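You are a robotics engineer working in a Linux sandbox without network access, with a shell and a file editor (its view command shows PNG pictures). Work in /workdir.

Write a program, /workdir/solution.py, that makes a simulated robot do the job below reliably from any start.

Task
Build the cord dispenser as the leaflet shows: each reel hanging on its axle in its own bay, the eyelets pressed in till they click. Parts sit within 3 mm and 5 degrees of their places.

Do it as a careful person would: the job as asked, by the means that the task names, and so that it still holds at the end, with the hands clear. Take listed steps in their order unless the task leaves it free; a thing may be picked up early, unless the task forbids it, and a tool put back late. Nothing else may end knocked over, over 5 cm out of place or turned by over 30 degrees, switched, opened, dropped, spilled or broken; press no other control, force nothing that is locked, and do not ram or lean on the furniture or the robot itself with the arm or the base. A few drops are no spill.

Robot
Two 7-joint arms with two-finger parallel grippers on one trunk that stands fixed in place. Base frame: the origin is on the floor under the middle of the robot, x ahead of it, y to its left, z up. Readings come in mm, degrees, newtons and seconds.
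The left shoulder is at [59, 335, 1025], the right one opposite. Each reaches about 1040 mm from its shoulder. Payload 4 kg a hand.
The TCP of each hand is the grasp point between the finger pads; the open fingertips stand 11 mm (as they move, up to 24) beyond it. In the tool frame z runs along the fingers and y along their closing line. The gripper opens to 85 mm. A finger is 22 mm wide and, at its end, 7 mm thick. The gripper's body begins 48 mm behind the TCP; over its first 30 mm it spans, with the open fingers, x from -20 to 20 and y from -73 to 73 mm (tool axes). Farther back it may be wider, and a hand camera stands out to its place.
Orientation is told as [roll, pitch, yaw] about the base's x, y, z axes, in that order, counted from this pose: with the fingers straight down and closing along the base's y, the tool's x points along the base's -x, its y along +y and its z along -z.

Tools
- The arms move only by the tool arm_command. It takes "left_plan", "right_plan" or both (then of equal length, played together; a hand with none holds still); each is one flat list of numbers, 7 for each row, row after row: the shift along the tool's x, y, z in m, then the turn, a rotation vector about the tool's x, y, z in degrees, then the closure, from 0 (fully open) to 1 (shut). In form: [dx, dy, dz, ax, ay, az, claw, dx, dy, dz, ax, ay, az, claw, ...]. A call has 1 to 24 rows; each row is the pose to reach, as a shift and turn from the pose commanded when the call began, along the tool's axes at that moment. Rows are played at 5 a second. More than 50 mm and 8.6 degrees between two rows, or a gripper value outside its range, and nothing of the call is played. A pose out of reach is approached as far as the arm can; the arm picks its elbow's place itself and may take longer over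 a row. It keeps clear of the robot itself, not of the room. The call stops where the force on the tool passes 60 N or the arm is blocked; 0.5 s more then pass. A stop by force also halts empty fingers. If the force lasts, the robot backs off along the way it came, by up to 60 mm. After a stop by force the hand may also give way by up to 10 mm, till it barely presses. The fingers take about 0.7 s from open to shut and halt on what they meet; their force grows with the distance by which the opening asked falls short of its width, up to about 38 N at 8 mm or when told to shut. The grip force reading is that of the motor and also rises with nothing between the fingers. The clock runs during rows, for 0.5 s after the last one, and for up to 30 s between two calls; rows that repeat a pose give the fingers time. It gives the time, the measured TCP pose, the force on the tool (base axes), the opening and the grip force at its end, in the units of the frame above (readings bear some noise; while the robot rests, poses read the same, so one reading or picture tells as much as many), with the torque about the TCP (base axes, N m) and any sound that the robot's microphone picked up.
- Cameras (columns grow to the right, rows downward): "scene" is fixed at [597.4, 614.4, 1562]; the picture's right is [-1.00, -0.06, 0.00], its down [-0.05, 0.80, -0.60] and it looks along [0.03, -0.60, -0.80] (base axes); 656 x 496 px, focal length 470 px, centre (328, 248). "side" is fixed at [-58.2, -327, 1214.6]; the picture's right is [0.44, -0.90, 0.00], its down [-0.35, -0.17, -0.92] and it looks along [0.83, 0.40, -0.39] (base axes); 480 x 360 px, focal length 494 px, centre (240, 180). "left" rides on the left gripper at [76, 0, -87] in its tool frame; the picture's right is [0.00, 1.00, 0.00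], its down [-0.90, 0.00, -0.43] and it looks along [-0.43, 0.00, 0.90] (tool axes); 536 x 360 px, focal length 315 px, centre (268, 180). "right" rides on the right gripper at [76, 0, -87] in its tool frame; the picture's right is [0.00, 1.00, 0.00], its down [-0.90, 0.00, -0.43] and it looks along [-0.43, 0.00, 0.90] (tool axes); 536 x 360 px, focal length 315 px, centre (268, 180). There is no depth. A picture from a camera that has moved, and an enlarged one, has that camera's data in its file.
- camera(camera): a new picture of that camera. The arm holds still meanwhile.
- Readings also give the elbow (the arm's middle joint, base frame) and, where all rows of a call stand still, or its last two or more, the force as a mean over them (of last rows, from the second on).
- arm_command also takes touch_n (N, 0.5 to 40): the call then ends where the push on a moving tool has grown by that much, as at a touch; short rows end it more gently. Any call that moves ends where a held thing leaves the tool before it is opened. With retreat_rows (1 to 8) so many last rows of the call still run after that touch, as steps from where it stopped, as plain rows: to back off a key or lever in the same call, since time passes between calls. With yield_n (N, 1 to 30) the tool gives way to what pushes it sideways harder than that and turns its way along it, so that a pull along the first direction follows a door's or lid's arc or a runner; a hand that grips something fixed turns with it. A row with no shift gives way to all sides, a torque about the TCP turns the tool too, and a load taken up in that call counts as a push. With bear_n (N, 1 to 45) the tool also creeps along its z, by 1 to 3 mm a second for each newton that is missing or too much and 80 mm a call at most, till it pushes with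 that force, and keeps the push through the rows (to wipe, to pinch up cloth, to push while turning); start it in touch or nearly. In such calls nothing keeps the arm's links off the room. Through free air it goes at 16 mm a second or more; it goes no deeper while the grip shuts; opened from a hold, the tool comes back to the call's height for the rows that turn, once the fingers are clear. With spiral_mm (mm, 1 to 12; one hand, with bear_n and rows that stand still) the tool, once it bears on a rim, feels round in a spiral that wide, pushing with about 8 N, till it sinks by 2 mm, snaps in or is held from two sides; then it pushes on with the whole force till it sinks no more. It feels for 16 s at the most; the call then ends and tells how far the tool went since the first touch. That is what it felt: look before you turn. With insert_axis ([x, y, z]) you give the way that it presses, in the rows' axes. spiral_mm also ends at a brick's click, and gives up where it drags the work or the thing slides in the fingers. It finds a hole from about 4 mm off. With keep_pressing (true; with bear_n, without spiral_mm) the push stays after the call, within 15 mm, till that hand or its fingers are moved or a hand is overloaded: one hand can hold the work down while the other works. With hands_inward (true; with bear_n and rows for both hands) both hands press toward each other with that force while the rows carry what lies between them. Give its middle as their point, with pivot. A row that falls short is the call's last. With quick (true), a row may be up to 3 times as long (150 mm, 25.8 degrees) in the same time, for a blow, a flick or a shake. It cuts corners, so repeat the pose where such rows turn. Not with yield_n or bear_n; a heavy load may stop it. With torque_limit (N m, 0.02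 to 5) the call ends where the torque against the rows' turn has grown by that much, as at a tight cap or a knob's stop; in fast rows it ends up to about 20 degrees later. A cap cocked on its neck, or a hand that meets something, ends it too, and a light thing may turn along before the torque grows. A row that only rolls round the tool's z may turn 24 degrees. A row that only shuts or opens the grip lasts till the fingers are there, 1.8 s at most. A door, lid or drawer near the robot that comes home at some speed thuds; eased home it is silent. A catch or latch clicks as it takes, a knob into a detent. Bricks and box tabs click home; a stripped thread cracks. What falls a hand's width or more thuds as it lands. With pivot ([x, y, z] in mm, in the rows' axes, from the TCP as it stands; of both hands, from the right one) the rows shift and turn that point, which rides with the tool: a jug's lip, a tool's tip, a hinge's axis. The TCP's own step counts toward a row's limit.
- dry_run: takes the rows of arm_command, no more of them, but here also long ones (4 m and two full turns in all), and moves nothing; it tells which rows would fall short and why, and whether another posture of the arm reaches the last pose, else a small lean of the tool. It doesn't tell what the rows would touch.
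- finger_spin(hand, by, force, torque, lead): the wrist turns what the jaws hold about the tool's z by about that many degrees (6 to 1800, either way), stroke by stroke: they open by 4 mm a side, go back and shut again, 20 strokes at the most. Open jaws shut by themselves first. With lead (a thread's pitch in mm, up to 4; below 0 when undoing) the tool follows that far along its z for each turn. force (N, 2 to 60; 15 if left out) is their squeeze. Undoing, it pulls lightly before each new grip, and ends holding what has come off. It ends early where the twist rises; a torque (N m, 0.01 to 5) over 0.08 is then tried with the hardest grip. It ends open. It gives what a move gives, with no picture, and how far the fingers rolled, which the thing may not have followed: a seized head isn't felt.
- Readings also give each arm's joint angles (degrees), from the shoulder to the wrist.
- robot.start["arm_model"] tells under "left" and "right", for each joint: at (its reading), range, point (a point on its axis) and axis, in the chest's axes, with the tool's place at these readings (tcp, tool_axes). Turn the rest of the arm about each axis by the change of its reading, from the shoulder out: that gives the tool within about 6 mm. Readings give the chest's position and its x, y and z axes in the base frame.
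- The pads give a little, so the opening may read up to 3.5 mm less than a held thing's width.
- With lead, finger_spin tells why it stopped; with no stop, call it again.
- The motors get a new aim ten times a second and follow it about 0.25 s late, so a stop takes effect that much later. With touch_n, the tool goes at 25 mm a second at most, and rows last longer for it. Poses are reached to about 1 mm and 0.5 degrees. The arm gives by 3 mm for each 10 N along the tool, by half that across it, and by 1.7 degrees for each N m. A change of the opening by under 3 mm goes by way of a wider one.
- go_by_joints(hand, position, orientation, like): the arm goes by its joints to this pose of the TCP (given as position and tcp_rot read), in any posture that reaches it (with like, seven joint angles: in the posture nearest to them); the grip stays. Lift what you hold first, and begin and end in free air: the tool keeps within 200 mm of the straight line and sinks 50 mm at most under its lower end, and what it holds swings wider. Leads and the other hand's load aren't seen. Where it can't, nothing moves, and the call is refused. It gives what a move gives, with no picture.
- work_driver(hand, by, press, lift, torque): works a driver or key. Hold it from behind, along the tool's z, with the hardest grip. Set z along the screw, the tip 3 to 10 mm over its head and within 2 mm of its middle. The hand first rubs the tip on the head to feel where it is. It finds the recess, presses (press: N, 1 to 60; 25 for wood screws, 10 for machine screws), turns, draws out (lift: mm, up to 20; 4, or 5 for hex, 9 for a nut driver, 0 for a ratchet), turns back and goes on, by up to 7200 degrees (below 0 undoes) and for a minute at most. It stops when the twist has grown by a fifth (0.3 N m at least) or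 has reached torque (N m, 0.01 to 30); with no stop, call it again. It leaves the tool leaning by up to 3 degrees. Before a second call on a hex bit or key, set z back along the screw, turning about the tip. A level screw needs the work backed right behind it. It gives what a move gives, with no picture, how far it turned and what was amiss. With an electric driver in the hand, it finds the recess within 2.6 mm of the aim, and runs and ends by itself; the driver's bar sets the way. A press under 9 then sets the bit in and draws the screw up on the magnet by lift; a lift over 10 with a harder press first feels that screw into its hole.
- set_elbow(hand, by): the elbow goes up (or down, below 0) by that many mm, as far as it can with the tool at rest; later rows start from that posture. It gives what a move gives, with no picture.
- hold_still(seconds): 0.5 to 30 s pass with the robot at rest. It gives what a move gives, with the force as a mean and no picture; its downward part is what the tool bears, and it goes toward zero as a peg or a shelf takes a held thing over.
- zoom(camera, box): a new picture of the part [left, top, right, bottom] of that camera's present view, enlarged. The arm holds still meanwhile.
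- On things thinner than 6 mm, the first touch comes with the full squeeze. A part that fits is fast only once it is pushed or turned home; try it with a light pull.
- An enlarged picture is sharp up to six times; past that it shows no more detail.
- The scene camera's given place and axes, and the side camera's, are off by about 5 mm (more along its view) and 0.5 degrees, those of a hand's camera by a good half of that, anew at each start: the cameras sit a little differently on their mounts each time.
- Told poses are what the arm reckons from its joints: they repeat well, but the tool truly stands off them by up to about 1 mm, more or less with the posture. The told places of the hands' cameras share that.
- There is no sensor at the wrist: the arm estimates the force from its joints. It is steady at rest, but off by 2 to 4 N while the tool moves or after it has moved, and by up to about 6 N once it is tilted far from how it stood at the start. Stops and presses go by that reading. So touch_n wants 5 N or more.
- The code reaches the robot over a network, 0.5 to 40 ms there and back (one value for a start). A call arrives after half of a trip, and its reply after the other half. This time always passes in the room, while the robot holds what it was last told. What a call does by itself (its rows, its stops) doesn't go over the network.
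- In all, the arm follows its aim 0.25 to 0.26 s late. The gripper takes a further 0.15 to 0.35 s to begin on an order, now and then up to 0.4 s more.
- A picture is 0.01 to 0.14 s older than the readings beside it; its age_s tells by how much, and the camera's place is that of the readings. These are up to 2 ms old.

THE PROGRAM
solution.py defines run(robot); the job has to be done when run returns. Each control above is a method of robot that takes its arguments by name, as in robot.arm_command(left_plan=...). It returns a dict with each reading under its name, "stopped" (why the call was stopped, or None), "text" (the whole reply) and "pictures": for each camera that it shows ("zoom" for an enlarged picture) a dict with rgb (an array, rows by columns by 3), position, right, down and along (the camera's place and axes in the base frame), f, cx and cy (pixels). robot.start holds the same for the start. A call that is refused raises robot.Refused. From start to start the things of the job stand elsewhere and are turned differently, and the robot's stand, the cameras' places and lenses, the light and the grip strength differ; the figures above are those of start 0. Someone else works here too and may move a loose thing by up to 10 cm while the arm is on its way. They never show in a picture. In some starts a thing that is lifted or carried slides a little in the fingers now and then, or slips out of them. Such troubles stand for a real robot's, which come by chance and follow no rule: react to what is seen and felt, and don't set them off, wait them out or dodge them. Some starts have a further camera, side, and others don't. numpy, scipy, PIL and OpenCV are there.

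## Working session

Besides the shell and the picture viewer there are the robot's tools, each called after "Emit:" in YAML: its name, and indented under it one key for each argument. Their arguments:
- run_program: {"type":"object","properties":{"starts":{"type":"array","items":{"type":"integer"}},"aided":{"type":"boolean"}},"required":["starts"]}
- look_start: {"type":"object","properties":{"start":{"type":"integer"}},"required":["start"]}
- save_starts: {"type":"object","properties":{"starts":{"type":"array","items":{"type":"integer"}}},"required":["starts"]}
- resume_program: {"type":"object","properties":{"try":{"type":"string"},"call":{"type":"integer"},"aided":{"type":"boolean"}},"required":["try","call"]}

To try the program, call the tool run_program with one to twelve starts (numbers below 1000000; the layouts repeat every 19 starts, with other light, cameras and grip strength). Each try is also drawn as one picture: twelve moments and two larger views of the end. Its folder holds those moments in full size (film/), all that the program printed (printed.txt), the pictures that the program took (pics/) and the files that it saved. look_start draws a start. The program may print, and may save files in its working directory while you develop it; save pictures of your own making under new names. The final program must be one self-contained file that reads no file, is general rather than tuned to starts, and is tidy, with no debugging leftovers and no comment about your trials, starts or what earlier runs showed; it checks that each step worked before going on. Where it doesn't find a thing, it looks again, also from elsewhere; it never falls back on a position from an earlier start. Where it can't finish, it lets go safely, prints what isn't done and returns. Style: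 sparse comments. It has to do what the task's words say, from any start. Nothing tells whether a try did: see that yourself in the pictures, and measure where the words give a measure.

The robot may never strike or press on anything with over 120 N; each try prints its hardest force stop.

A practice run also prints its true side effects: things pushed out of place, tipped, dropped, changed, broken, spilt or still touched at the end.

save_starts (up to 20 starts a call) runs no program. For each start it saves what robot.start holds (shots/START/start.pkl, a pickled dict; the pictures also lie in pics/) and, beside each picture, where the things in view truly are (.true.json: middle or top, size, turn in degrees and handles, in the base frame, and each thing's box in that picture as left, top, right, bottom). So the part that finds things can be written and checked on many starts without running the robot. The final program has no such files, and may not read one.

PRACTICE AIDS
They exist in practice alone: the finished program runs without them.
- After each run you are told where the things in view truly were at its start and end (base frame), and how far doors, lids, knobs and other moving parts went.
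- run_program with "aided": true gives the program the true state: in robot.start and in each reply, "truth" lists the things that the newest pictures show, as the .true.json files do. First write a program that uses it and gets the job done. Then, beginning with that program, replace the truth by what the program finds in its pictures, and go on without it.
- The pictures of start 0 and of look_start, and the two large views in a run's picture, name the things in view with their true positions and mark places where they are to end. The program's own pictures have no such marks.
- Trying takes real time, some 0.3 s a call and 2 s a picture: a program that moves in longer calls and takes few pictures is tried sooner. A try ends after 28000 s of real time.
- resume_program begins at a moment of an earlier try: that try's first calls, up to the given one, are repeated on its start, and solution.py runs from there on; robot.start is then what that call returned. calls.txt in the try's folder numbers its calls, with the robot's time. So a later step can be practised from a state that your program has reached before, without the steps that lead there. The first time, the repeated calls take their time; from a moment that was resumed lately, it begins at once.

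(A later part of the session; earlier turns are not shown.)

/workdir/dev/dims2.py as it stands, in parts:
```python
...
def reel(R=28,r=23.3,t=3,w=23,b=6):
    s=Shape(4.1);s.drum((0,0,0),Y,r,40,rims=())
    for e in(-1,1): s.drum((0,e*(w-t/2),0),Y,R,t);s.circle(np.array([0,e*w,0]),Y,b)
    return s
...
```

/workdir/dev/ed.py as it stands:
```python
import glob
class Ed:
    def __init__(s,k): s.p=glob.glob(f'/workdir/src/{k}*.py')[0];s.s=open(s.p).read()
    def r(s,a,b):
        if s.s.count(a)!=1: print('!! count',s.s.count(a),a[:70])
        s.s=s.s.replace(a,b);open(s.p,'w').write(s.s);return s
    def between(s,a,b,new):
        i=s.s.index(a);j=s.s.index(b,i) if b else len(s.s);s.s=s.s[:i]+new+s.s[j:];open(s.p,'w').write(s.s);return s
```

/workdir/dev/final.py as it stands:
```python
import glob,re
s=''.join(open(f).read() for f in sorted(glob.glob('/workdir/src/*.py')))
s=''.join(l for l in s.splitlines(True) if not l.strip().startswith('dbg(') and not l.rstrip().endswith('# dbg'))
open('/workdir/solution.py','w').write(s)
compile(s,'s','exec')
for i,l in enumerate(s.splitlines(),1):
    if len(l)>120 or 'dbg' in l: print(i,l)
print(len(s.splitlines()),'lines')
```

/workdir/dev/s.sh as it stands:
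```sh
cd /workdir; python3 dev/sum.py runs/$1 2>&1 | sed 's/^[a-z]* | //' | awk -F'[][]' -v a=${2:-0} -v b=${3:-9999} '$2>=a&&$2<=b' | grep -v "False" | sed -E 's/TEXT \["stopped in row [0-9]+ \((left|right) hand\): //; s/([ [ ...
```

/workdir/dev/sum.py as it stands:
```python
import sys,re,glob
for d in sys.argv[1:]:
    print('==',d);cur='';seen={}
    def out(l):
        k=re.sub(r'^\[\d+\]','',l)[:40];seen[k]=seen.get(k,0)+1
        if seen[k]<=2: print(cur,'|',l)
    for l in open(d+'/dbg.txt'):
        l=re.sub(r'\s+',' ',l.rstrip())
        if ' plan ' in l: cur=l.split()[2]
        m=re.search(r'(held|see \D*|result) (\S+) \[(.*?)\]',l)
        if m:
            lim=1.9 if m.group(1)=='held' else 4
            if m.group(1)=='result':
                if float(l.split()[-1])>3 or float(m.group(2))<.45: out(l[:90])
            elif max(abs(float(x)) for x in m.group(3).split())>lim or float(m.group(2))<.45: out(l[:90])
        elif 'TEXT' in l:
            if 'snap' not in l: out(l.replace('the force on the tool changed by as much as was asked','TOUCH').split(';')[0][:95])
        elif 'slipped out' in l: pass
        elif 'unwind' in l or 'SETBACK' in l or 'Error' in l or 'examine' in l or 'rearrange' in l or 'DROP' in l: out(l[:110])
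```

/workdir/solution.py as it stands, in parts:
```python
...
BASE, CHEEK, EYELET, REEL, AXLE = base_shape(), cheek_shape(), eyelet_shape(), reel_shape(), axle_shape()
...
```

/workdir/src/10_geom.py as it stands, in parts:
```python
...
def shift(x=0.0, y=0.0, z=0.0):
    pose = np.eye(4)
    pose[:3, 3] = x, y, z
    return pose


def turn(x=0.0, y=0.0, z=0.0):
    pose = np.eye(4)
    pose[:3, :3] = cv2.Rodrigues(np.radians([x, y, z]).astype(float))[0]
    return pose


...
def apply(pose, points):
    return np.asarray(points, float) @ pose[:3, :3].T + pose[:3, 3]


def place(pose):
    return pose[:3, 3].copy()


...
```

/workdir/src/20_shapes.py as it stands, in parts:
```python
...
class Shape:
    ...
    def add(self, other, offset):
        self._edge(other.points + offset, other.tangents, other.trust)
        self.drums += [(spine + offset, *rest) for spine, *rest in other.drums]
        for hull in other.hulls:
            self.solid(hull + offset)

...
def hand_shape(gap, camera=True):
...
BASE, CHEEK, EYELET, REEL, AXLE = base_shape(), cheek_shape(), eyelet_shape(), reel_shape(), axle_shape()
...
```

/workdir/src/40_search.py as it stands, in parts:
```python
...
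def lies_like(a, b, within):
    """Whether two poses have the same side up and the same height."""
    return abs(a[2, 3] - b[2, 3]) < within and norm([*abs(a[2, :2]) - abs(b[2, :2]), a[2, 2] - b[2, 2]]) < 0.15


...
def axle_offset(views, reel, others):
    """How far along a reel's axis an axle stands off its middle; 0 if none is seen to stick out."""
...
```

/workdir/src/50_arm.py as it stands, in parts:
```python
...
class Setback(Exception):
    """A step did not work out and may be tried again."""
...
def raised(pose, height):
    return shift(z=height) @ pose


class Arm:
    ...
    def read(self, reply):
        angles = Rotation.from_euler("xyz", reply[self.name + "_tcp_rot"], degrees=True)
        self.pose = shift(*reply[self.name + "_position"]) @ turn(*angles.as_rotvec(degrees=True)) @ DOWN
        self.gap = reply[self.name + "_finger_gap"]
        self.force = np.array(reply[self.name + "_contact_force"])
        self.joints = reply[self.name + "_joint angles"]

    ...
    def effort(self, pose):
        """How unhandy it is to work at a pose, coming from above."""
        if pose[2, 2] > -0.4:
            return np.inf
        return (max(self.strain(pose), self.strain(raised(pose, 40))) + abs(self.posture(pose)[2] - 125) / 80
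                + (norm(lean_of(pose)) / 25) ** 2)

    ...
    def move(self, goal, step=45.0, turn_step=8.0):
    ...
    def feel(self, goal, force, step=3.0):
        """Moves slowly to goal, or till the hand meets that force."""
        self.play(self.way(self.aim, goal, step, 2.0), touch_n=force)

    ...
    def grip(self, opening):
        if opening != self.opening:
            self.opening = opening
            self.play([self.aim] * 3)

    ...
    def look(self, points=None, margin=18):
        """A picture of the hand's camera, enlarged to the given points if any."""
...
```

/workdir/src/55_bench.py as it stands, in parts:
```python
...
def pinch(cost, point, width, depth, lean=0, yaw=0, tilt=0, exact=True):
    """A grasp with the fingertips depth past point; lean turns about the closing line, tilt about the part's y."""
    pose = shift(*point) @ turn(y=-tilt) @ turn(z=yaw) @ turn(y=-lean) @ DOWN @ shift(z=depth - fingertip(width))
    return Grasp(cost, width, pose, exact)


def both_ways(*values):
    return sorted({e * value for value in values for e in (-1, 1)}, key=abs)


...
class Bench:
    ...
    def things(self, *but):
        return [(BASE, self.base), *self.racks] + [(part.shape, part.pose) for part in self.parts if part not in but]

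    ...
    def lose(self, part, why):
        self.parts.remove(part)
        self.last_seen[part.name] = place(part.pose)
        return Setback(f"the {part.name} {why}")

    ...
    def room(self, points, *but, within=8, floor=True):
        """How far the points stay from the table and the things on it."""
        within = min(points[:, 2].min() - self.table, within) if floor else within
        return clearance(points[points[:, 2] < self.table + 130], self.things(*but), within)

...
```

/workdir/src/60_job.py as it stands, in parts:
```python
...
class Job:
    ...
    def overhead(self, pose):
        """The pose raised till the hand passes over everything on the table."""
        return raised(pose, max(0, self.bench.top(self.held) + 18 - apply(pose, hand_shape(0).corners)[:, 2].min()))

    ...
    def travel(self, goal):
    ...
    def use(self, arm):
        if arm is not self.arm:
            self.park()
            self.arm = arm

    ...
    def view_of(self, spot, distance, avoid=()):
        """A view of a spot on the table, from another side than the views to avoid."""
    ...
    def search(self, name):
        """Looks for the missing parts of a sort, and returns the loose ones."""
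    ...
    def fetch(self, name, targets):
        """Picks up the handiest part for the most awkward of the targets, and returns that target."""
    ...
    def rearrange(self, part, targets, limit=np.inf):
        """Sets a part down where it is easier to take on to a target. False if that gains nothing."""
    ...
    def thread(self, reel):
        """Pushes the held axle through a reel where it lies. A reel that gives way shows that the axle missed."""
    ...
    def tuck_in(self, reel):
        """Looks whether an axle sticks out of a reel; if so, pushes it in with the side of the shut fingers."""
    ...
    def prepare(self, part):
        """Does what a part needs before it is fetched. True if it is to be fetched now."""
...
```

```bash
cd /workdir && timeout 200 sh dev/s.sh 018_start125 360 470 2>&1 | tail -60; grep -n "def axle_offset" -A22 src/40_search.py
```

```text
[376] DROP yellow reel [722 -19 867]
[388] examine yellow reel 0.85 [822 -78 768 -0. -0. 132] True
[388] rearrange yellow reel left 12 [ 810 -143 776 0. -0. -178] [-29 -26 0. ] [ 0.88 -39
[425] ! the yellow reel has no axle in it
[449] examine axle 0.19 [834 -83 793 0. 0. 170] True
231:def axle_offset(views, reel, others):
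232-    """How far along a reel's axis an axle stands off its middle; 0 if none is seen to stick out."""
233-    best = (0.3, 0)
234-    for side, offset in itertools.product((-1, 1), range(4, 52, 5)):
235-        guess = reel @ turn(z=90 - 90 * side) @ shift(0, offset, -1.5)
236-        pose, score = fit(views, AXLE, guess, np.array([0.7, 2.5, 1, 2, 0, 1.5]), others, finest=0.5)
237-        score *= max(rod_likeness(view, pose, range(25 - offset, 29)) for view in views)
238-        best = max(best, (score, apply(inv(reel), place(pose))[1]))
239-        dbg('   off', side * offset, score, apply(inv(reel), place(pose))[1]) if score > .2 else 0
240-    return best[1]
241-
242-
243-def on_rack(view, pose):
244-    """Whether there is wood to be seen beside an axle."""
245-    points = apply(pose, [[(e * x, y, -15) for x in (12, 16, 20) for y in (-8, 0, 8)] for e in (-1, 1)])
246-    return sample(view, colour_map(view, "wood"), points).mean(1).max() > 0.3
247-
248-
249-def label_shows(views, base):
250-    """Whether the brass label is on the face that this pose of the base takes for the front."""
251-    points = apply(base, [(-70, y, z) for y in range(-30, 31, 5) for z in range(2, 19, 2)])
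252-    return any(sample(view, colour_map(view, "brass"), points).reshape(13, -1).max(1).mean() > 0.15
253-               for view in views if unit(apply(inv(base), place(view.pose)) + 70 * X)[0] < -0.1)
```

```bash
cd /workdir && cat dev/pic.py; cat dev/tr.py; sed -n 405,430p runs/018_start125/calls.txt | cut -c1-160
```

```text
exec(open('/workdir/dev/common.py').read())
L=load(f'/workdir/runs/{sys.argv[1]}/log.pkl');ims=[]
for a in sys.argv[2:]:
    i=int(a.split(':')[0]);P=L[i][2]['pictures'];c=a.split(':')[1] if ':' in a else None
    while not P: i-=1;P=L[i][2]['pictures']
    im=cv2.imdecode(P[c or list(P)[0]]['rgb'],1);cv2.putText(im,str(i),(4,20),0,.7,(255,0,255),2);ims.append(im)
mont(ims,3,sc=.7)
import sys,pickle
L=pickle.load(open(f'/workdir/runs/{sys.argv[1]}/log.pkl','rb'));last=None
import numpy as np
for i in range(int(sys.argv[2]),min(len(L),int(sys.argv[3]))):
    T=L[i][2].get('truth')
    if T:
        now={f"{t['name'].split()[-1]}{[int(v) for v in t['centre']]}y{int(t['yaw'])}t{t['tilt']}".replace(' ','') for t in T if any(k in t['name'] for k in sys.argv[4:])}
        last=last or set();new=now-last;last|=now
        if new: print(i,*sorted(new))
405 592.9 s arm_command
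406 593.6 s arm_command
407 596.2 s arm_command
408 597.9 s arm_command
409 597.9 s camera
410 598.0 s zoom
411 600.8 s arm_command
412 600.8 s camera
413 600.9 s zoom
414 606.1 s arm_command
415 609.6 s arm_command
416 610.3 s arm_command
417 611.7 s arm_command
418 611.7 s zoom
419 613.7 s arm_command
420 615.5 s arm_command
421 617.4 s arm_command
422 619.2 s arm_command
423 620.7 s arm_command
424 622.7 s arm_command
425 624.0 s arm_command
426 625.4 s arm_command
427 626.7 s arm_command
428 628.2 s arm_command
429 628.3 s camera
430 633.8 s arm_command
```

```bash
cd /workdir && grep -nE "^\[?(3[89][0-9]|4[0-3][0-9])" runs/018_start125/dbg.txt | head -5; head -3 runs/018_start125/dbg.txt; N=430 timeout 200 python3 dev/pic.py 018_start125 386 410 413 418 429 2>&1 | tail -3;  timeout 100 python3 dev/tr.py 018_start125 370 430 axle yellow | tail
```

```text
240:[388]  examine yellow reel 0.85 [822.28 -78.76 768.    -0.    -0.   132.21] True
241:[388]  rearrange yellow reel left 12.91 [ 810.25 -143.44  776.      0.     -0.   -178.73] [-29.63 -26.87   0.  ] [  0.88 -39.99   0.  ]
242:[393]   see yellow reel 0.78 [ 0.22  0.48 -0.09 -0.02  0.   -0.1 ] [821.78 -78.92 767.91] 0.93
243:[395]   gap 45.9 [0.5 0.  0.3] [-0.22 -0.32 -0.07  0.06 -0.    0.08]
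244:[398]   carried 103.21
[2] cal 0.83
[4] cal 0.81
[18] find base 0.83 [708.71  50.75 738.78   0.08  -0.01  -0.28]
399 axle[810,-172,797]y-4t96 reel[810,-144,799]y-178t90
401 axle[811,-172,787]y-4t96 reel[810,-144,789]y-178t90
402 axle[810,-172,787]y-4t96 reel[810,-143,789]y-178t90
403 axle[810,-171,774]y-4t96 reel[810,-143,776]y-178t90
404 axle[810,-171,773]y-4t96 reel[809,-143,775]y-179t90
420 axle[810,-172,773]y-4t97 reel[809,-143,775]y-178t90
421 axle[810,-172,773]y-4t96
422 reel[809,-143,776]y-175t91
423 axle[812,-166,772]y0t110 reel[806,-141,780]y-125t104
424 axle[810,-163,773]y5t100 reel[805,-136,777]y-153t94
```

View /workdir/pics/a.png

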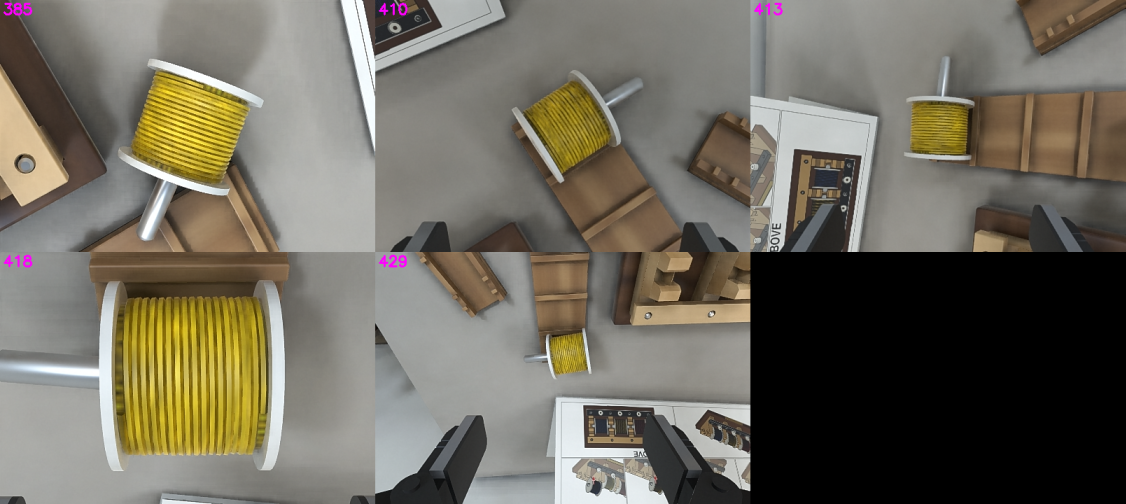

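```bash
cd /workdir && cat > /tmp/e.py <<'EOF'
exec(open('dev/ed.py').read())
e=Ed(60)
e.r('''            raise Setback(f"the {reel.name} has no axle in it")''','''            raise self.bench.lose(reel, "has no axle in it")''')
e.between('    def tuck_in(self, reel):','    def prepare(self, part):','''    def tuck_in(self, reel):
        """Looks whether an axle sticks out of a reel; if so, pushes it in with the side of the shut fingers."""
        bench, views = self.bench, []
        for _ in range(2):
            self.view_of(place(reel.pose), 230, views)
            views.append(self.arm.look(apply(reel.pose, REEL.corners * (1, 3.5, 1))))
        offset = axle_offset(views, reel.pose, bench.things())
        dbg('  tuck', offset)
        facing = reel.pose @ turn(z=180 * (offset > 0))
        outward = shift(*(offset + 7 * np.sign(offset)) * reel.pose[:3, 1])
        goals = [facing @ pinch(0, (0, -44, 0), 0, 5, 0, yaw, tilt).pose
                 for yaw in (-90, 90) for tilt in both_ways(0, 15, 30, 45)]
        goals = [goal for goal in goals
                 if all(bench.room(apply(pose, hand_shape(0).skin), reel) > 2 for pose in (goal, outward @ goal))]
        cost, arm, goal = min(((arm.effort(goal) + 2 * (arm is not self.arm), arm, goal)
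                               for arm in self.arms for goal in goals), key=first, default=(np.inf, None, None))
        if abs(offset) > 7 and cost < np.inf:
            bench.threaded.add(reel.name)
            self.use(arm)
            self.travel(self.overhead(outward @ goal))
            arm.grip(0)
            arm.move(raised(outward @ goal, 45), 20)
            for pose in (outward @ goal, goal):
                arm.feel(pose, 8, 4)
            arm.move(self.overhead(arm.aim), 10)

    def prepare_reel(self, reel):
        """Takes a step towards a reel that lies ready with its axle in it. True if it does already."""
        bench = self.bench
        cradled = lies_like(raised(reel.kind.rests[0], bench.table), reel.pose, 3)
        roomy = bench.room(apply(reel.pose, REEL.skin * (1.2, 2.6, 1)), reel, floor=False) > 1
        handy = cradled or reel.name in bench.threaded and roomy and reel.pose[2, 2] > 0.99
        if not handy and self.rearrange(reel, []):
            return False
        if bench.last_seen.pop(reel.name, None) is not None:
            self.tuck_in(reel)
        if reel.name in bench.threaded:
            return True
        self.search("axle")
        self.fetch("axle", [reel.pose])
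        self.thread(reel)
        return False

''')
EOF
python3 /tmp/e.py; timeout 200 sh dev/s.sh 018_start134 300 940 2>&1 | tail -70; timeout 100 python3 dev/tr.py 018_start134 0 940 base | tail
```

```text
[324] DROP red reel [742 10 868]
[340] examine red reel 0.8 [573 -11 772 5.68 18 144] True
[340] rearrange red reel right 1.06 [ 679 -179 776 0. 0. 3.36] [-14 3.98 0. ] [ 0.29 -4.99
[351] TEXT ['stopped in row 5 (right hand): the held thing left the tool
[366] examine red reel 0.81 [ 516 -128 768 0. 0. 7.3 ] True
[384] ! the red reel has no axle in it
[384] rearrange red reel right 1.35 [ 679 -179 776 0. 0. 3.36] [ 0.02 0. -0. ] [ 0. 0. -0.
[390] see red reel 0.15 [ 2.15 -0.85 -0.01 -0.01 -0. 1.03] [ 519 -128 767] 0.57
[390] ! the red reel is not where it was
[402] examine red reel 0.8 [ 495 -131 768 0. 0. 7.13] True
[402] rearrange red reel right 0.31 [ 679 -179 776 0. 0. 3.36] [ 0. -0. 0.] [ 0. 0. -0.]
[460] examine axle 0.11 [ 906 -130 744 -0. -0. 171] True
[494] see red reel 0.22 [-5.64 4.55 -0.03 -0.1 0. -2.36] [ 674 -171 776] 0.54
[495] ! the red reel is not where it was
[501] TOUCH
[517] examine red reel 0.85 [ 679 -165 773 -6.32 -0.13 2.37] True
[566] examine axle 0.04 [ 661 -199 769 63 4.34 6.97] True
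[576] see axle 0.5 [-4.04 -0.02 0. -0.02 0. 0.93] [ 729 -285 761 ] 0.85
[661] examine axle 0.03 [ 433 -292 744 -0. -0. 89] True
[680] examine axle 0.33 [630 34 750 5.89 11 126] True
[762] ! no axle is to be found
[798] ! no axle is to be found
[820] examine axle 0.32 [634 33 761 19 40 122] True
[845] examine axle 0.01 [ 708 -139 768 48 40 72] True
[856] examine axle 0.51 [633 31 751 6.51 15 132] True
[860] see axle 0.41 [-1.1 -0.41 -0.04 -0.01 -0. 1.35] [632 32 751] 0.87
[864] ! the axle was not between the fingers
[879] examine axle 0.6 [647 18 744 0. 0. 136] True
0 base[757,37,750]y-98t0
133 base[755,8,750]y-98t0
135 base[755,7,750]y-98t0
```

```bash
cd /workdir && grep -nE "^\[(1[1-4][0-9])\]" runs/018_start134/dbg.txt | cut -c1-150; cat dev/drop.py 2>/dev/null | head -60; cat dev/bd.sh
```

```text
67:[110]   held 0.7 [-0.14 -0.14 -0.23 -0.13  0.67  0.  ] gap 18.0
68:[110]   base 0.65 [756.88  37.04 739.04  -0.18   0.07  -8.04]
69:[110]   off 1.0 [ 0.09  0.44 29.95  0.15  0.65 -0.03]
70:[112]   held 0.7 [-0.   -0.06 -0.1  -0.04  0.1  -0.06] gap 18.0
71:[112]   base 0.71 [757.17  37.46 739.56  -0.15   0.06  -8.01]
72:[112]   off 0.75 [-0.52  0.43 27.03  0.27  0.26 -0.06]
73:[114]   held 0.74 [-0.04  0.1  -0.01 -0.02  0.02  0.16] gap 18.0
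74:[114]   base 0.68 [757.17  37.38 739.32  -0.1    0.07  -8.03]
75:[114]   off 0.39 [ 0.02 -0.26 16.77 -0.18 -0.34  0.11]
76:[116]   down (0, 0) [-0.56 -0.32  0.63  0.01  0.26  0.06] [ 0.1 -1.2  4.3]
77:[117]   push [758.8  72.1 808.8] [0.6 0.5 3.2]
78:[121]   base 0.64 [757.27  37.3  739.61  -0.12   0.05  -8.08]
79:[121]   result 0.67 [-1.86 -0.31  0.5   0.09  1.6  -0.08] 2.73
80:[121]  plan cheek left 1.46 (array([768.86, 281.42, 740.  ]), array([ -1.56, -14.92,   0.  ]), array([633.3 ,  53.49, 157.59]), array([661.85,  58.
81:[126]   see cheek 0.56 [ 0.51 -0.29 -0.01 -0.01  0.04 -0.2 ] [769.34 281.08 739.99] 0.9
82:[128]   gap 18.0 [-0.5  0.4  2.5] [-0.04  0.38  0.08 -0.1  -0.06 -0.04]
83:[133]   carried 98.03
84:[134]   held 0.72 [ -1.6    0.36 -21.22   0.37   0.64  -0.37] gap 18.0
85:[134]   base 0.19 [694.53  48.55 741.42  -0.01  -0.1   -7.93]
86:[137] find base 0.76 [754.18   7.82 737.8   -0.11   0.1   -8.13]
87:[137] SETBACK the base was not where it had been
88:[138]   carried 253.31
89:[139]   held 0.69 [-0.08  0.13 -0.08  0.1   0.19  0.19] gap 18.0
90:[139]   base 0.71 [754.17   7.15 739.26  -0.07  -0.01  -8.01]
91:[139]   off 1.49 [ -0.59   1.1  165.09   0.25   0.28  -0.04]
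92:[141]   held 0.73 [-0.16  0.09  0.46  0.08 -0.22  0.08] gap 18.0
93:[141]   base 0.65 [754.21   7.4  739.77  -0.01   0.1   -8.01]
94:[141]   off 0.65 [-0.5  -0.17 26.84 -0.11 -0.15  0.03]
95:[143]   held 0.75 [ 0.03  0.05 -0.18  0.04  0.03  0.06] gap 18.0
96:[143]   base 0.69 [754.65   7.54 739.7   -0.02   0.04  -7.98]
97:[143]   off 0.8 [-0.34 -0.66 16.03 -0.06 -0.07  0.07]
98:[145]   down (0, 0) [ 0.28 -0.25  0.33 -0.07  0.03  0.07] [-0.2 -1.2  2.8]
99:[146]   push [767.7 111.8 829. ] [ 1.2 -0.3  4. ]
cd /workdir; (cat src/*.py; echo; echo "SEED, SPAN, RATE = $1"; cat dev/drops.py dev/tail.py) > solution.py; python3 solution.py 2>&1 | tail -3
```

```bash
cd /workdir && timeout 100 python3 dev/tr.py 018_start134 320 940 axle red | cut -c1-150 | awk 'NR%2==0' | head -70
```

```text
321 axle[704,-105,861]y-146t90 reel[704,-106,862]y-174t90
323 axle[633,32,745]y136t90 reel[573,-12,772]y100t75
347 reel[573,-11,786]y100t76
349 reel[634,-109,797]y142t84
351 reel[628,-113,768]y-172t91
353 reel[517,-129,768]y7t90
408 reel[495,-131,768]y7t90
410 reel[495,-131,836]y7t90
412 reel[541,-144,853]y6t90
414 reel[680,-179,801]y3t90
417 reel[679,-180,789]y4t90
419 reel[680,-179,776]y4t90
477 axle[678,-274,776]y169t90
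479 axle[684,-247,787]y-177t90
482 axle[684,-243,790]y-177t90
484 axle[683,-235,777]y-176t90
486 axle[683,-236,775]y-176t90
489 axle[682,-219,776]y-176t90
493 axle[680,-178,776]y-178t90 reel[679,-154,775]y5t87
495 axle[684,-241,776]y-179t90 reel[680,-166,773]y10t84
497 axle[734,-286,781]y170t90
500 axle[734,-286,774]y168t90
502 axle[730,-285,761]y-11t90
581 axle[730,-285,775]y-12t90
583 axle[682,-233,783]y-4t84
586 axle[682,-228,794]y-4t84
588 axle[682,-221,780]y-3t83
591 axle[681,-206,778]y-3t84
595 axle[680,-168,774]y-3t84
613 axle[679,-168,772]y-2t84
621 axle[679,-166,785]y-2t84 reel[680,-166,787]y10t84
623 axle[764,77,863]y-8t90 reel[764,76,864]y-8t90
627 axle[764,77,827]y-8t90 reel[765,77,828]y-8t90
630 axle[765,77,804]y-8t90 reel[765,76,805]y-8t90
687 axle[786,-296,761]y170t90
689 axle[785,-295,787]y170t90
691 axle[768,-239,789]y-177t90
695 axle[768,-231,776]y-177t90
698 axle[767,-223,777]y-178t90
700 axle[767,-215,775]y-174t90
704 axle[766,-176,777]y-177t90
706 axle[765,-176,775]y-175t90
718 axle[765,-174,775]y4t90
722 axle[765,-173,789]y-157t90
724 axle[755,9,866]y-152t89
727 axle[754,9,837]y-149t89
730 axle[755,9,824]y-176t90
862 axle[647,19,745]y137t90
886 axle[646,18,756]y137t90
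888 axle[629,-84,780]y154t90
890 axle[598,-252,828]y-178t90
894 axle[598,-244,775]y-178t90
896 axle[598,-240,776]y-178t90
898 axle[598,-233,776]y-176t90
900 axle[598,-224,777]y-175t90
904 axle[595,-186,776]y-175t90
914 axle[595,-187,775]y-177t90
918 axle[595,-184,775]y-177t90
923 axle[595,-184,800]y-177t90
925 axle[637,-149,854]y180t90
927 axle[685,-111,866]y176t90
930 axle[744,-62,837]y171t90
934 axle[745,-61,824]y171t90
```

```bash
cd /workdir && grep -E "^\[(4[6-9][0-9]|50[0-9])\]" runs/018_start134/dbg.txt | cut -c1-150; for r in runs/016_* runs/018_*; do echo $r $(grep -A1 "   in \[" $r/dbg.txt | grep "see" | sed -E 's/.*reel [0-9.]+ \[ *([-0-9.]+) +([-0-9.]+).*/\2/' | tr '\n' ' '); done
```

```text
[460]  examine axle 0.11 [ 906.62 -130.65  744.92   -0.     -0.    171.34] True
[469]  plan axle right 2.7 (array([ 676.83, -273.93,  761.  ]), array([-0.,  0.,  0.]), array([613.03,  63.89,  52.41]), array([637.47,  68.39,  61.72
[474]   see axle 0.56 [ 0.34 -0.03 -0.01 -0.01 -0.    0.1 ] [ 677.15 -274.03  760.99] 0.78
[476]   gap 9.5 [ 0.7  0.8 -0.2] [-0.44  0.1  -0.29  0.1  -0.11 -0.06]
[479]   carried 63.99
[481]   held 0.61 [-0.03 -0.03 -0.11  0.04 -0.   -0.12] gap 9.5
[482]   see red reel 0.61 [ 0.23  1.02  0.01 -0.04  0.   -0.38] [ 679.92 -178.46  776.01] 0.0
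[487]   in [  0.64 -48.58  -0.41  -0.04  -0.2   -0.41]
[488]   see red reel 0.89 [ 0.19 -0.13  0.02  0.01  0.    0.15] [ 680.12 -178.58  776.03] 1.0
[489]   in [  0.03 -40.24  -0.31  -0.05  -0.1   -0.06]
[490]   see red reel 0.84 [-0.18 -0.03  0.03  0.01 -0.    0.75] [ 679.94 -178.62  776.06] 0.98
[491]   in [  0.02 -21.79   1.42   0.34  -0.1   -0.31]
[492]   see red reel 0.75 [ 0.23  2.53  0.19  0.08 -0.   -0.79] [ 680.   -176.08  776.24] 0.98
[493]   in [ 0.21 -1.91 -0.73  0.16 -0.   -0.02]
[494]   see red reel 0.22 [-5.64  4.55 -0.03 -0.1   0.   -2.36] [ 674.12 -171.84  776.21] 0.54
[495] SETBACK the red reel is not where it was
[497]   carried 58.85
[499]   held 0.69 [ 0.09  0.18  0.   -0.08  0.    0.16] gap 9.5
[501] TEXT ["stopped in row 7 (right hand): the force on the tool changed by as much as was asked; the commanded pose now lies on the row's line, as f
[507]  candidate 0.5 [ 679.08 -166.28  775.61   -0.36   -0.      3.47]
runs/016_start100 0.36 -0.09 -0.11 0.66 -0. 0.4 -0.56 0.98 -0.2 0.34 -0.13 -0.18
runs/016_start101 0.09 -0.26 0.09 -0.15 -0.14 0.26 -0.24 0.18 0.03 -0.22 0.28 -0.11
runs/016_start102 0.51 -0.21 0.27 -0.07 0.18 0.33 -0.05 -0.1 0.14 -0.33 0.61 -0.09
runs/016_start103 -0.29 0.02 -0.07 0.06 -0.15 0.08 -0.16 0.01 0.21 0.26 -0.48 0.45
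runs/016_start104 0.24 -0.07 -0.21 0.33 0.09 -0.07 -0.34 0.15 0.15 -0.62 0.35 0.12
runs/016_start105 0.1 -0.12 0.17 0.07 -0.11 0. -0.05 0.13 0.08 -0.07 0. 0.36
runs/016_start106 -0.1 -0.43 0.44 0.17 -0.21 -0.34 0.25 -0.11 -0.08 0.08 0.22 -0.32
runs/016_start107 0.11 -0.22 0.09 0.08 -0.09 0.22 -0.3 0.19 -0.29 0.14 -0.06 0.47
runs/016_start108 -0.01 0.01 -0.19 0.56 -0.17 0.19 -0.55 0.61 -0.34 0.15 0.31 -0.05
runs/016_start109 0.04 -0.01 -0.19 0.44 0.02 0.17 -0.55 0.59 0.29 -0.22 -0.14 0.22
runs/016_start110 -0.39 0.31 -0.02 0.06 0.1 0.31 -0.07 -0.09
runs/016_start111 0.39 -0.19 -0.08 0.27 0.46 -0.43 0. -0.08 -0.2 0.27 0.19 -0.04
runs/018_start122 0.49 -0.01 -0.16 0.04 -0.43 0.16 -0.09 0.14 0.3 0.1 0.18 -0.42
runs/018_start123
runs/018_start124 -0.09 0.06 -0.07 -0. 0.21 -0.1 0.33 -0.49 0.35 0.19 -0.26 0.11
runs/018_start125 -0.3 0.08 -0.37 0.41 0.05 -0.86 0.9 0.2 4.98 5.22 4.72 1.21 4.51 4.77 4.87 4.45 4.45 3.07
runs/018_start126 -0.02 -0.08 0.05 0.06 -0.26 0.25 -0.09 0.15 0.27 0.25 -0.14 0.17
runs/018_start127 0.22 0. 0.08 0.12 -0.14 0.24 -0.3 -0.05 -0.16 0.03 0.09 -0.19
runs/018_start128 0.03 0.16 0.08 -0.04 0.21 0.06 -0.15 0.26 -0.23 0.02 0.03 0.12
runs/018_start130 0.16 0.04 0.14 0.28 0.51 0.09 -0.22 0.1 0.06 0.18 0.12 0.12
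runs/018_start131 0.01 -0.03 -0.11 0.19 -0.01 -0.1 -0.04 0.14 -0.19 0.28 -0.16 0.14
runs/018_start132
runs/018_start133 -0.15 -0.09 0.07 -0.14
runs/018_start134 -0.05 -0.2 -0.16 0.53 -0.13 -0.03 2.53 4.55 -0.17 -0.09 0.12 -0.27 -0.27 0.28 -0.24 0.43 0.02 -0.25 0.32 -0.26
```

```bash
cd /workdir && cat > /tmp/e.py <<'EOF'
exec(open('dev/ed.py').read())
e=Ed(60)
e.r('''        arm, height = self.arm, self.arm.aim[2, 3]
        points =''','''        arm, height = self.arm, self.arm.aim[2, 3]
        sliding = (18 if self.held.shape is CHEEK else 8) * Z
        points =''')
e.r("points) - 8 * Z, self.held","points) - sliding, self.held")
EOF
python3 /tmp/e.py; python3 dev/final.py; cat > dev/unused.py <<'EOF'
import ast,re,builtins
s=open('/workdir/solution.py').read();t=ast.parse(s)
words=re.findall(r'[A-Za-z_]\w*',s)
from collections import Counter
c=Counter(words)
defs=set()
for n in ast.walk(t):
    if isinstance(n,(ast.FunctionDef,ast.ClassDef)): defs.add(n.name)
    if isinstance(n,ast.Name) and isinstance(n.ctx,ast.Store): defs.add(n.id)
    if isinstance(n,ast.alias): defs.add((n.asname or n.name).split('.')[0])
    if isinstance(n,ast.arg): defs.add(n.arg)
    if isinstance(n,ast.ExceptHandler) and n.name: defs.add(n.name)
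    if isinstance(n,ast.Attribute) and isinstance(n.ctx,ast.Store) and c[n.attr]<2: print('attr unused',n.attr)
print('unused',[d for d in defs if c[d]<2])
print('undefined',{n.id for n in ast.walk(t) if isinstance(n,ast.Name) and n.id not in defs and not hasattr(builtins,n.id)})
top={n.name for n in t.body if isinstance(n,(ast.FunctionDef,ast.ClassDef))}|{x.id for n in t.body if not isinstance(n,(ast.FunctionDef,ast.ClassDef)) for x in ast.walk(n) if isinstance(x,ast.Name) and isinstance(x.ctx,ast.Store)}|{(a.asname or a.name) for n in t.body if isinstance(n,(ast.Import,ast.ImportFrom)) for a in n.names}
fs=[f for n in t.body for f in ([n] if isinstance(n,ast.FunctionDef) else n.body if isinstance(n,ast.ClassDef) else []) if isinstance(f,ast.FunctionDef)]
for f in fs:
    st={n.id for n in ast.walk(f) if isinstance(n,ast.Name) and isinstance(n.ctx,ast.Store)}|{n.arg for n in ast.walk(f) if isinstance(n,ast.arg)}|{n.name for n in ast.walk(f) if isinstance(n,(ast.FunctionDef,ast.ExceptHandler)) and n is not f and n.name}
    ld={n.id for n in ast.walk(f) if isinstance(n,ast.Name) and isinstance(n.ctx,ast.Load)}
    if st-ld-{'_','self'}: print(f.name,'unused',st-ld-{'_','self'})
    u={x for x in ld-st-top if not hasattr(builtins,x)}
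    if u: print(f.name,'UNDEF',u)
EOF
python3 dev/unused.py
```

```text
1777 lines
unused ['camera_pose', 'run']
undefined set()
```

```bash
cd /workdir && grep -n "camera_pose" -B2 -A8 src/*.py | head -30; grep -l camera_pose dev/*.py; cat src/10_geom.py
```

```text
src/30_fit.py-2-# ---------------------------------------------------------------- matching shapes to pictures
src/30_fit.py-3-
src/30_fit.py:4:def camera_pose(picture):
src/30_fit.py-5-    pose = shift(*picture["position"])
src/30_fit.py-6-    u, _, vt = np.linalg.svd(np.column_stack([picture[k] for k in ("right", "down", "along")]))
src/30_fit.py-7-    pose[:3, :3] = u @ vt
src/30_fit.py-8-    return pose
src/30_fit.py-9-
src/30_fit.py-10-
src/30_fit.py-11-class View:
src/30_fit.py-12-    """A picture, its camera's pose, and the (shape, pose) pairs that stand before the lens."""
dev/c5.py
dev/dims.py
dev/dims2.py
"""Builds the cord dispenser: cheeks, tie rail, guide rail, eyelets, then the red, yellow and blue reel.

Lengths are in mm and angles in degrees. A pose is a 4 x 4 matrix in the robot's base frame.
"""
import contextlib
import functools
import itertools
import re
from collections import Counter, namedtuple
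from operator import itemgetter

import cv2
import numpy as np
from scipy import ndimage
from scipy.spatial import ConvexHull, KDTree
from scipy.spatial.transform import Rotation

X, Y, Z = np.eye(3)
LEVEL = X + Y
norm, inv = np.linalg.norm, np.linalg.inv
first, second = itemgetter(0), itemgetter(1)


# ---------------------------------------------------------------- poses

def shift(x=0.0, y=0.0, z=0.0):
    pose = np.eye(4)
    pose[:3, 3] = x, y, z
    return pose


def turn(x=0.0, y=0.0, z=0.0):
    pose = np.eye(4)
    pose[:3, :3] = cv2.Rodrigues(np.radians([x, y, z]).astype(float))[0]
    return pose


def from_twist(twist):
    return shift(*twist[:3]) @ turn(*twist[3:])


def to_twist(pose):
    return np.r_[pose[:3, 3], Rotation.from_matrix(pose[:3, :3]).as_rotvec(degrees=True)]


def apply(pose, points):
    return np.asarray(points, float) @ pose[:3, :3].T + pose[:3, 3]


def place(pose):
    return pose[:3, 3].copy()


def heading(pose):
    """Turn about the vertical, told by the pose's y axis."""
    return np.degrees(np.arctan2(-pose[0, 1], pose[1, 1]))


def level(point, yaw):
    return shift(*point) @ turn(z=yaw)


def wrap(angle, period=360.0):
    return (angle + period / 2) % period - period / 2


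def unit(vectors):
    return vectors / np.maximum(norm(vectors, axis=-1, keepdims=True), 1e-9)
```

```bash
cd /workdir && cat > /tmp/e.py <<'EOF'
exec(open('dev/ed.py').read())
Ed(30).between('def camera_pose','class View','')
EOF
python3 /tmp/e.py; python3 dev/final.py; python3 dev/unused.py; python3 -c "import solution"; cp -r src /tmp/src_bak6
```

```text
1770 lines
unused ['run']
undefined set()
```

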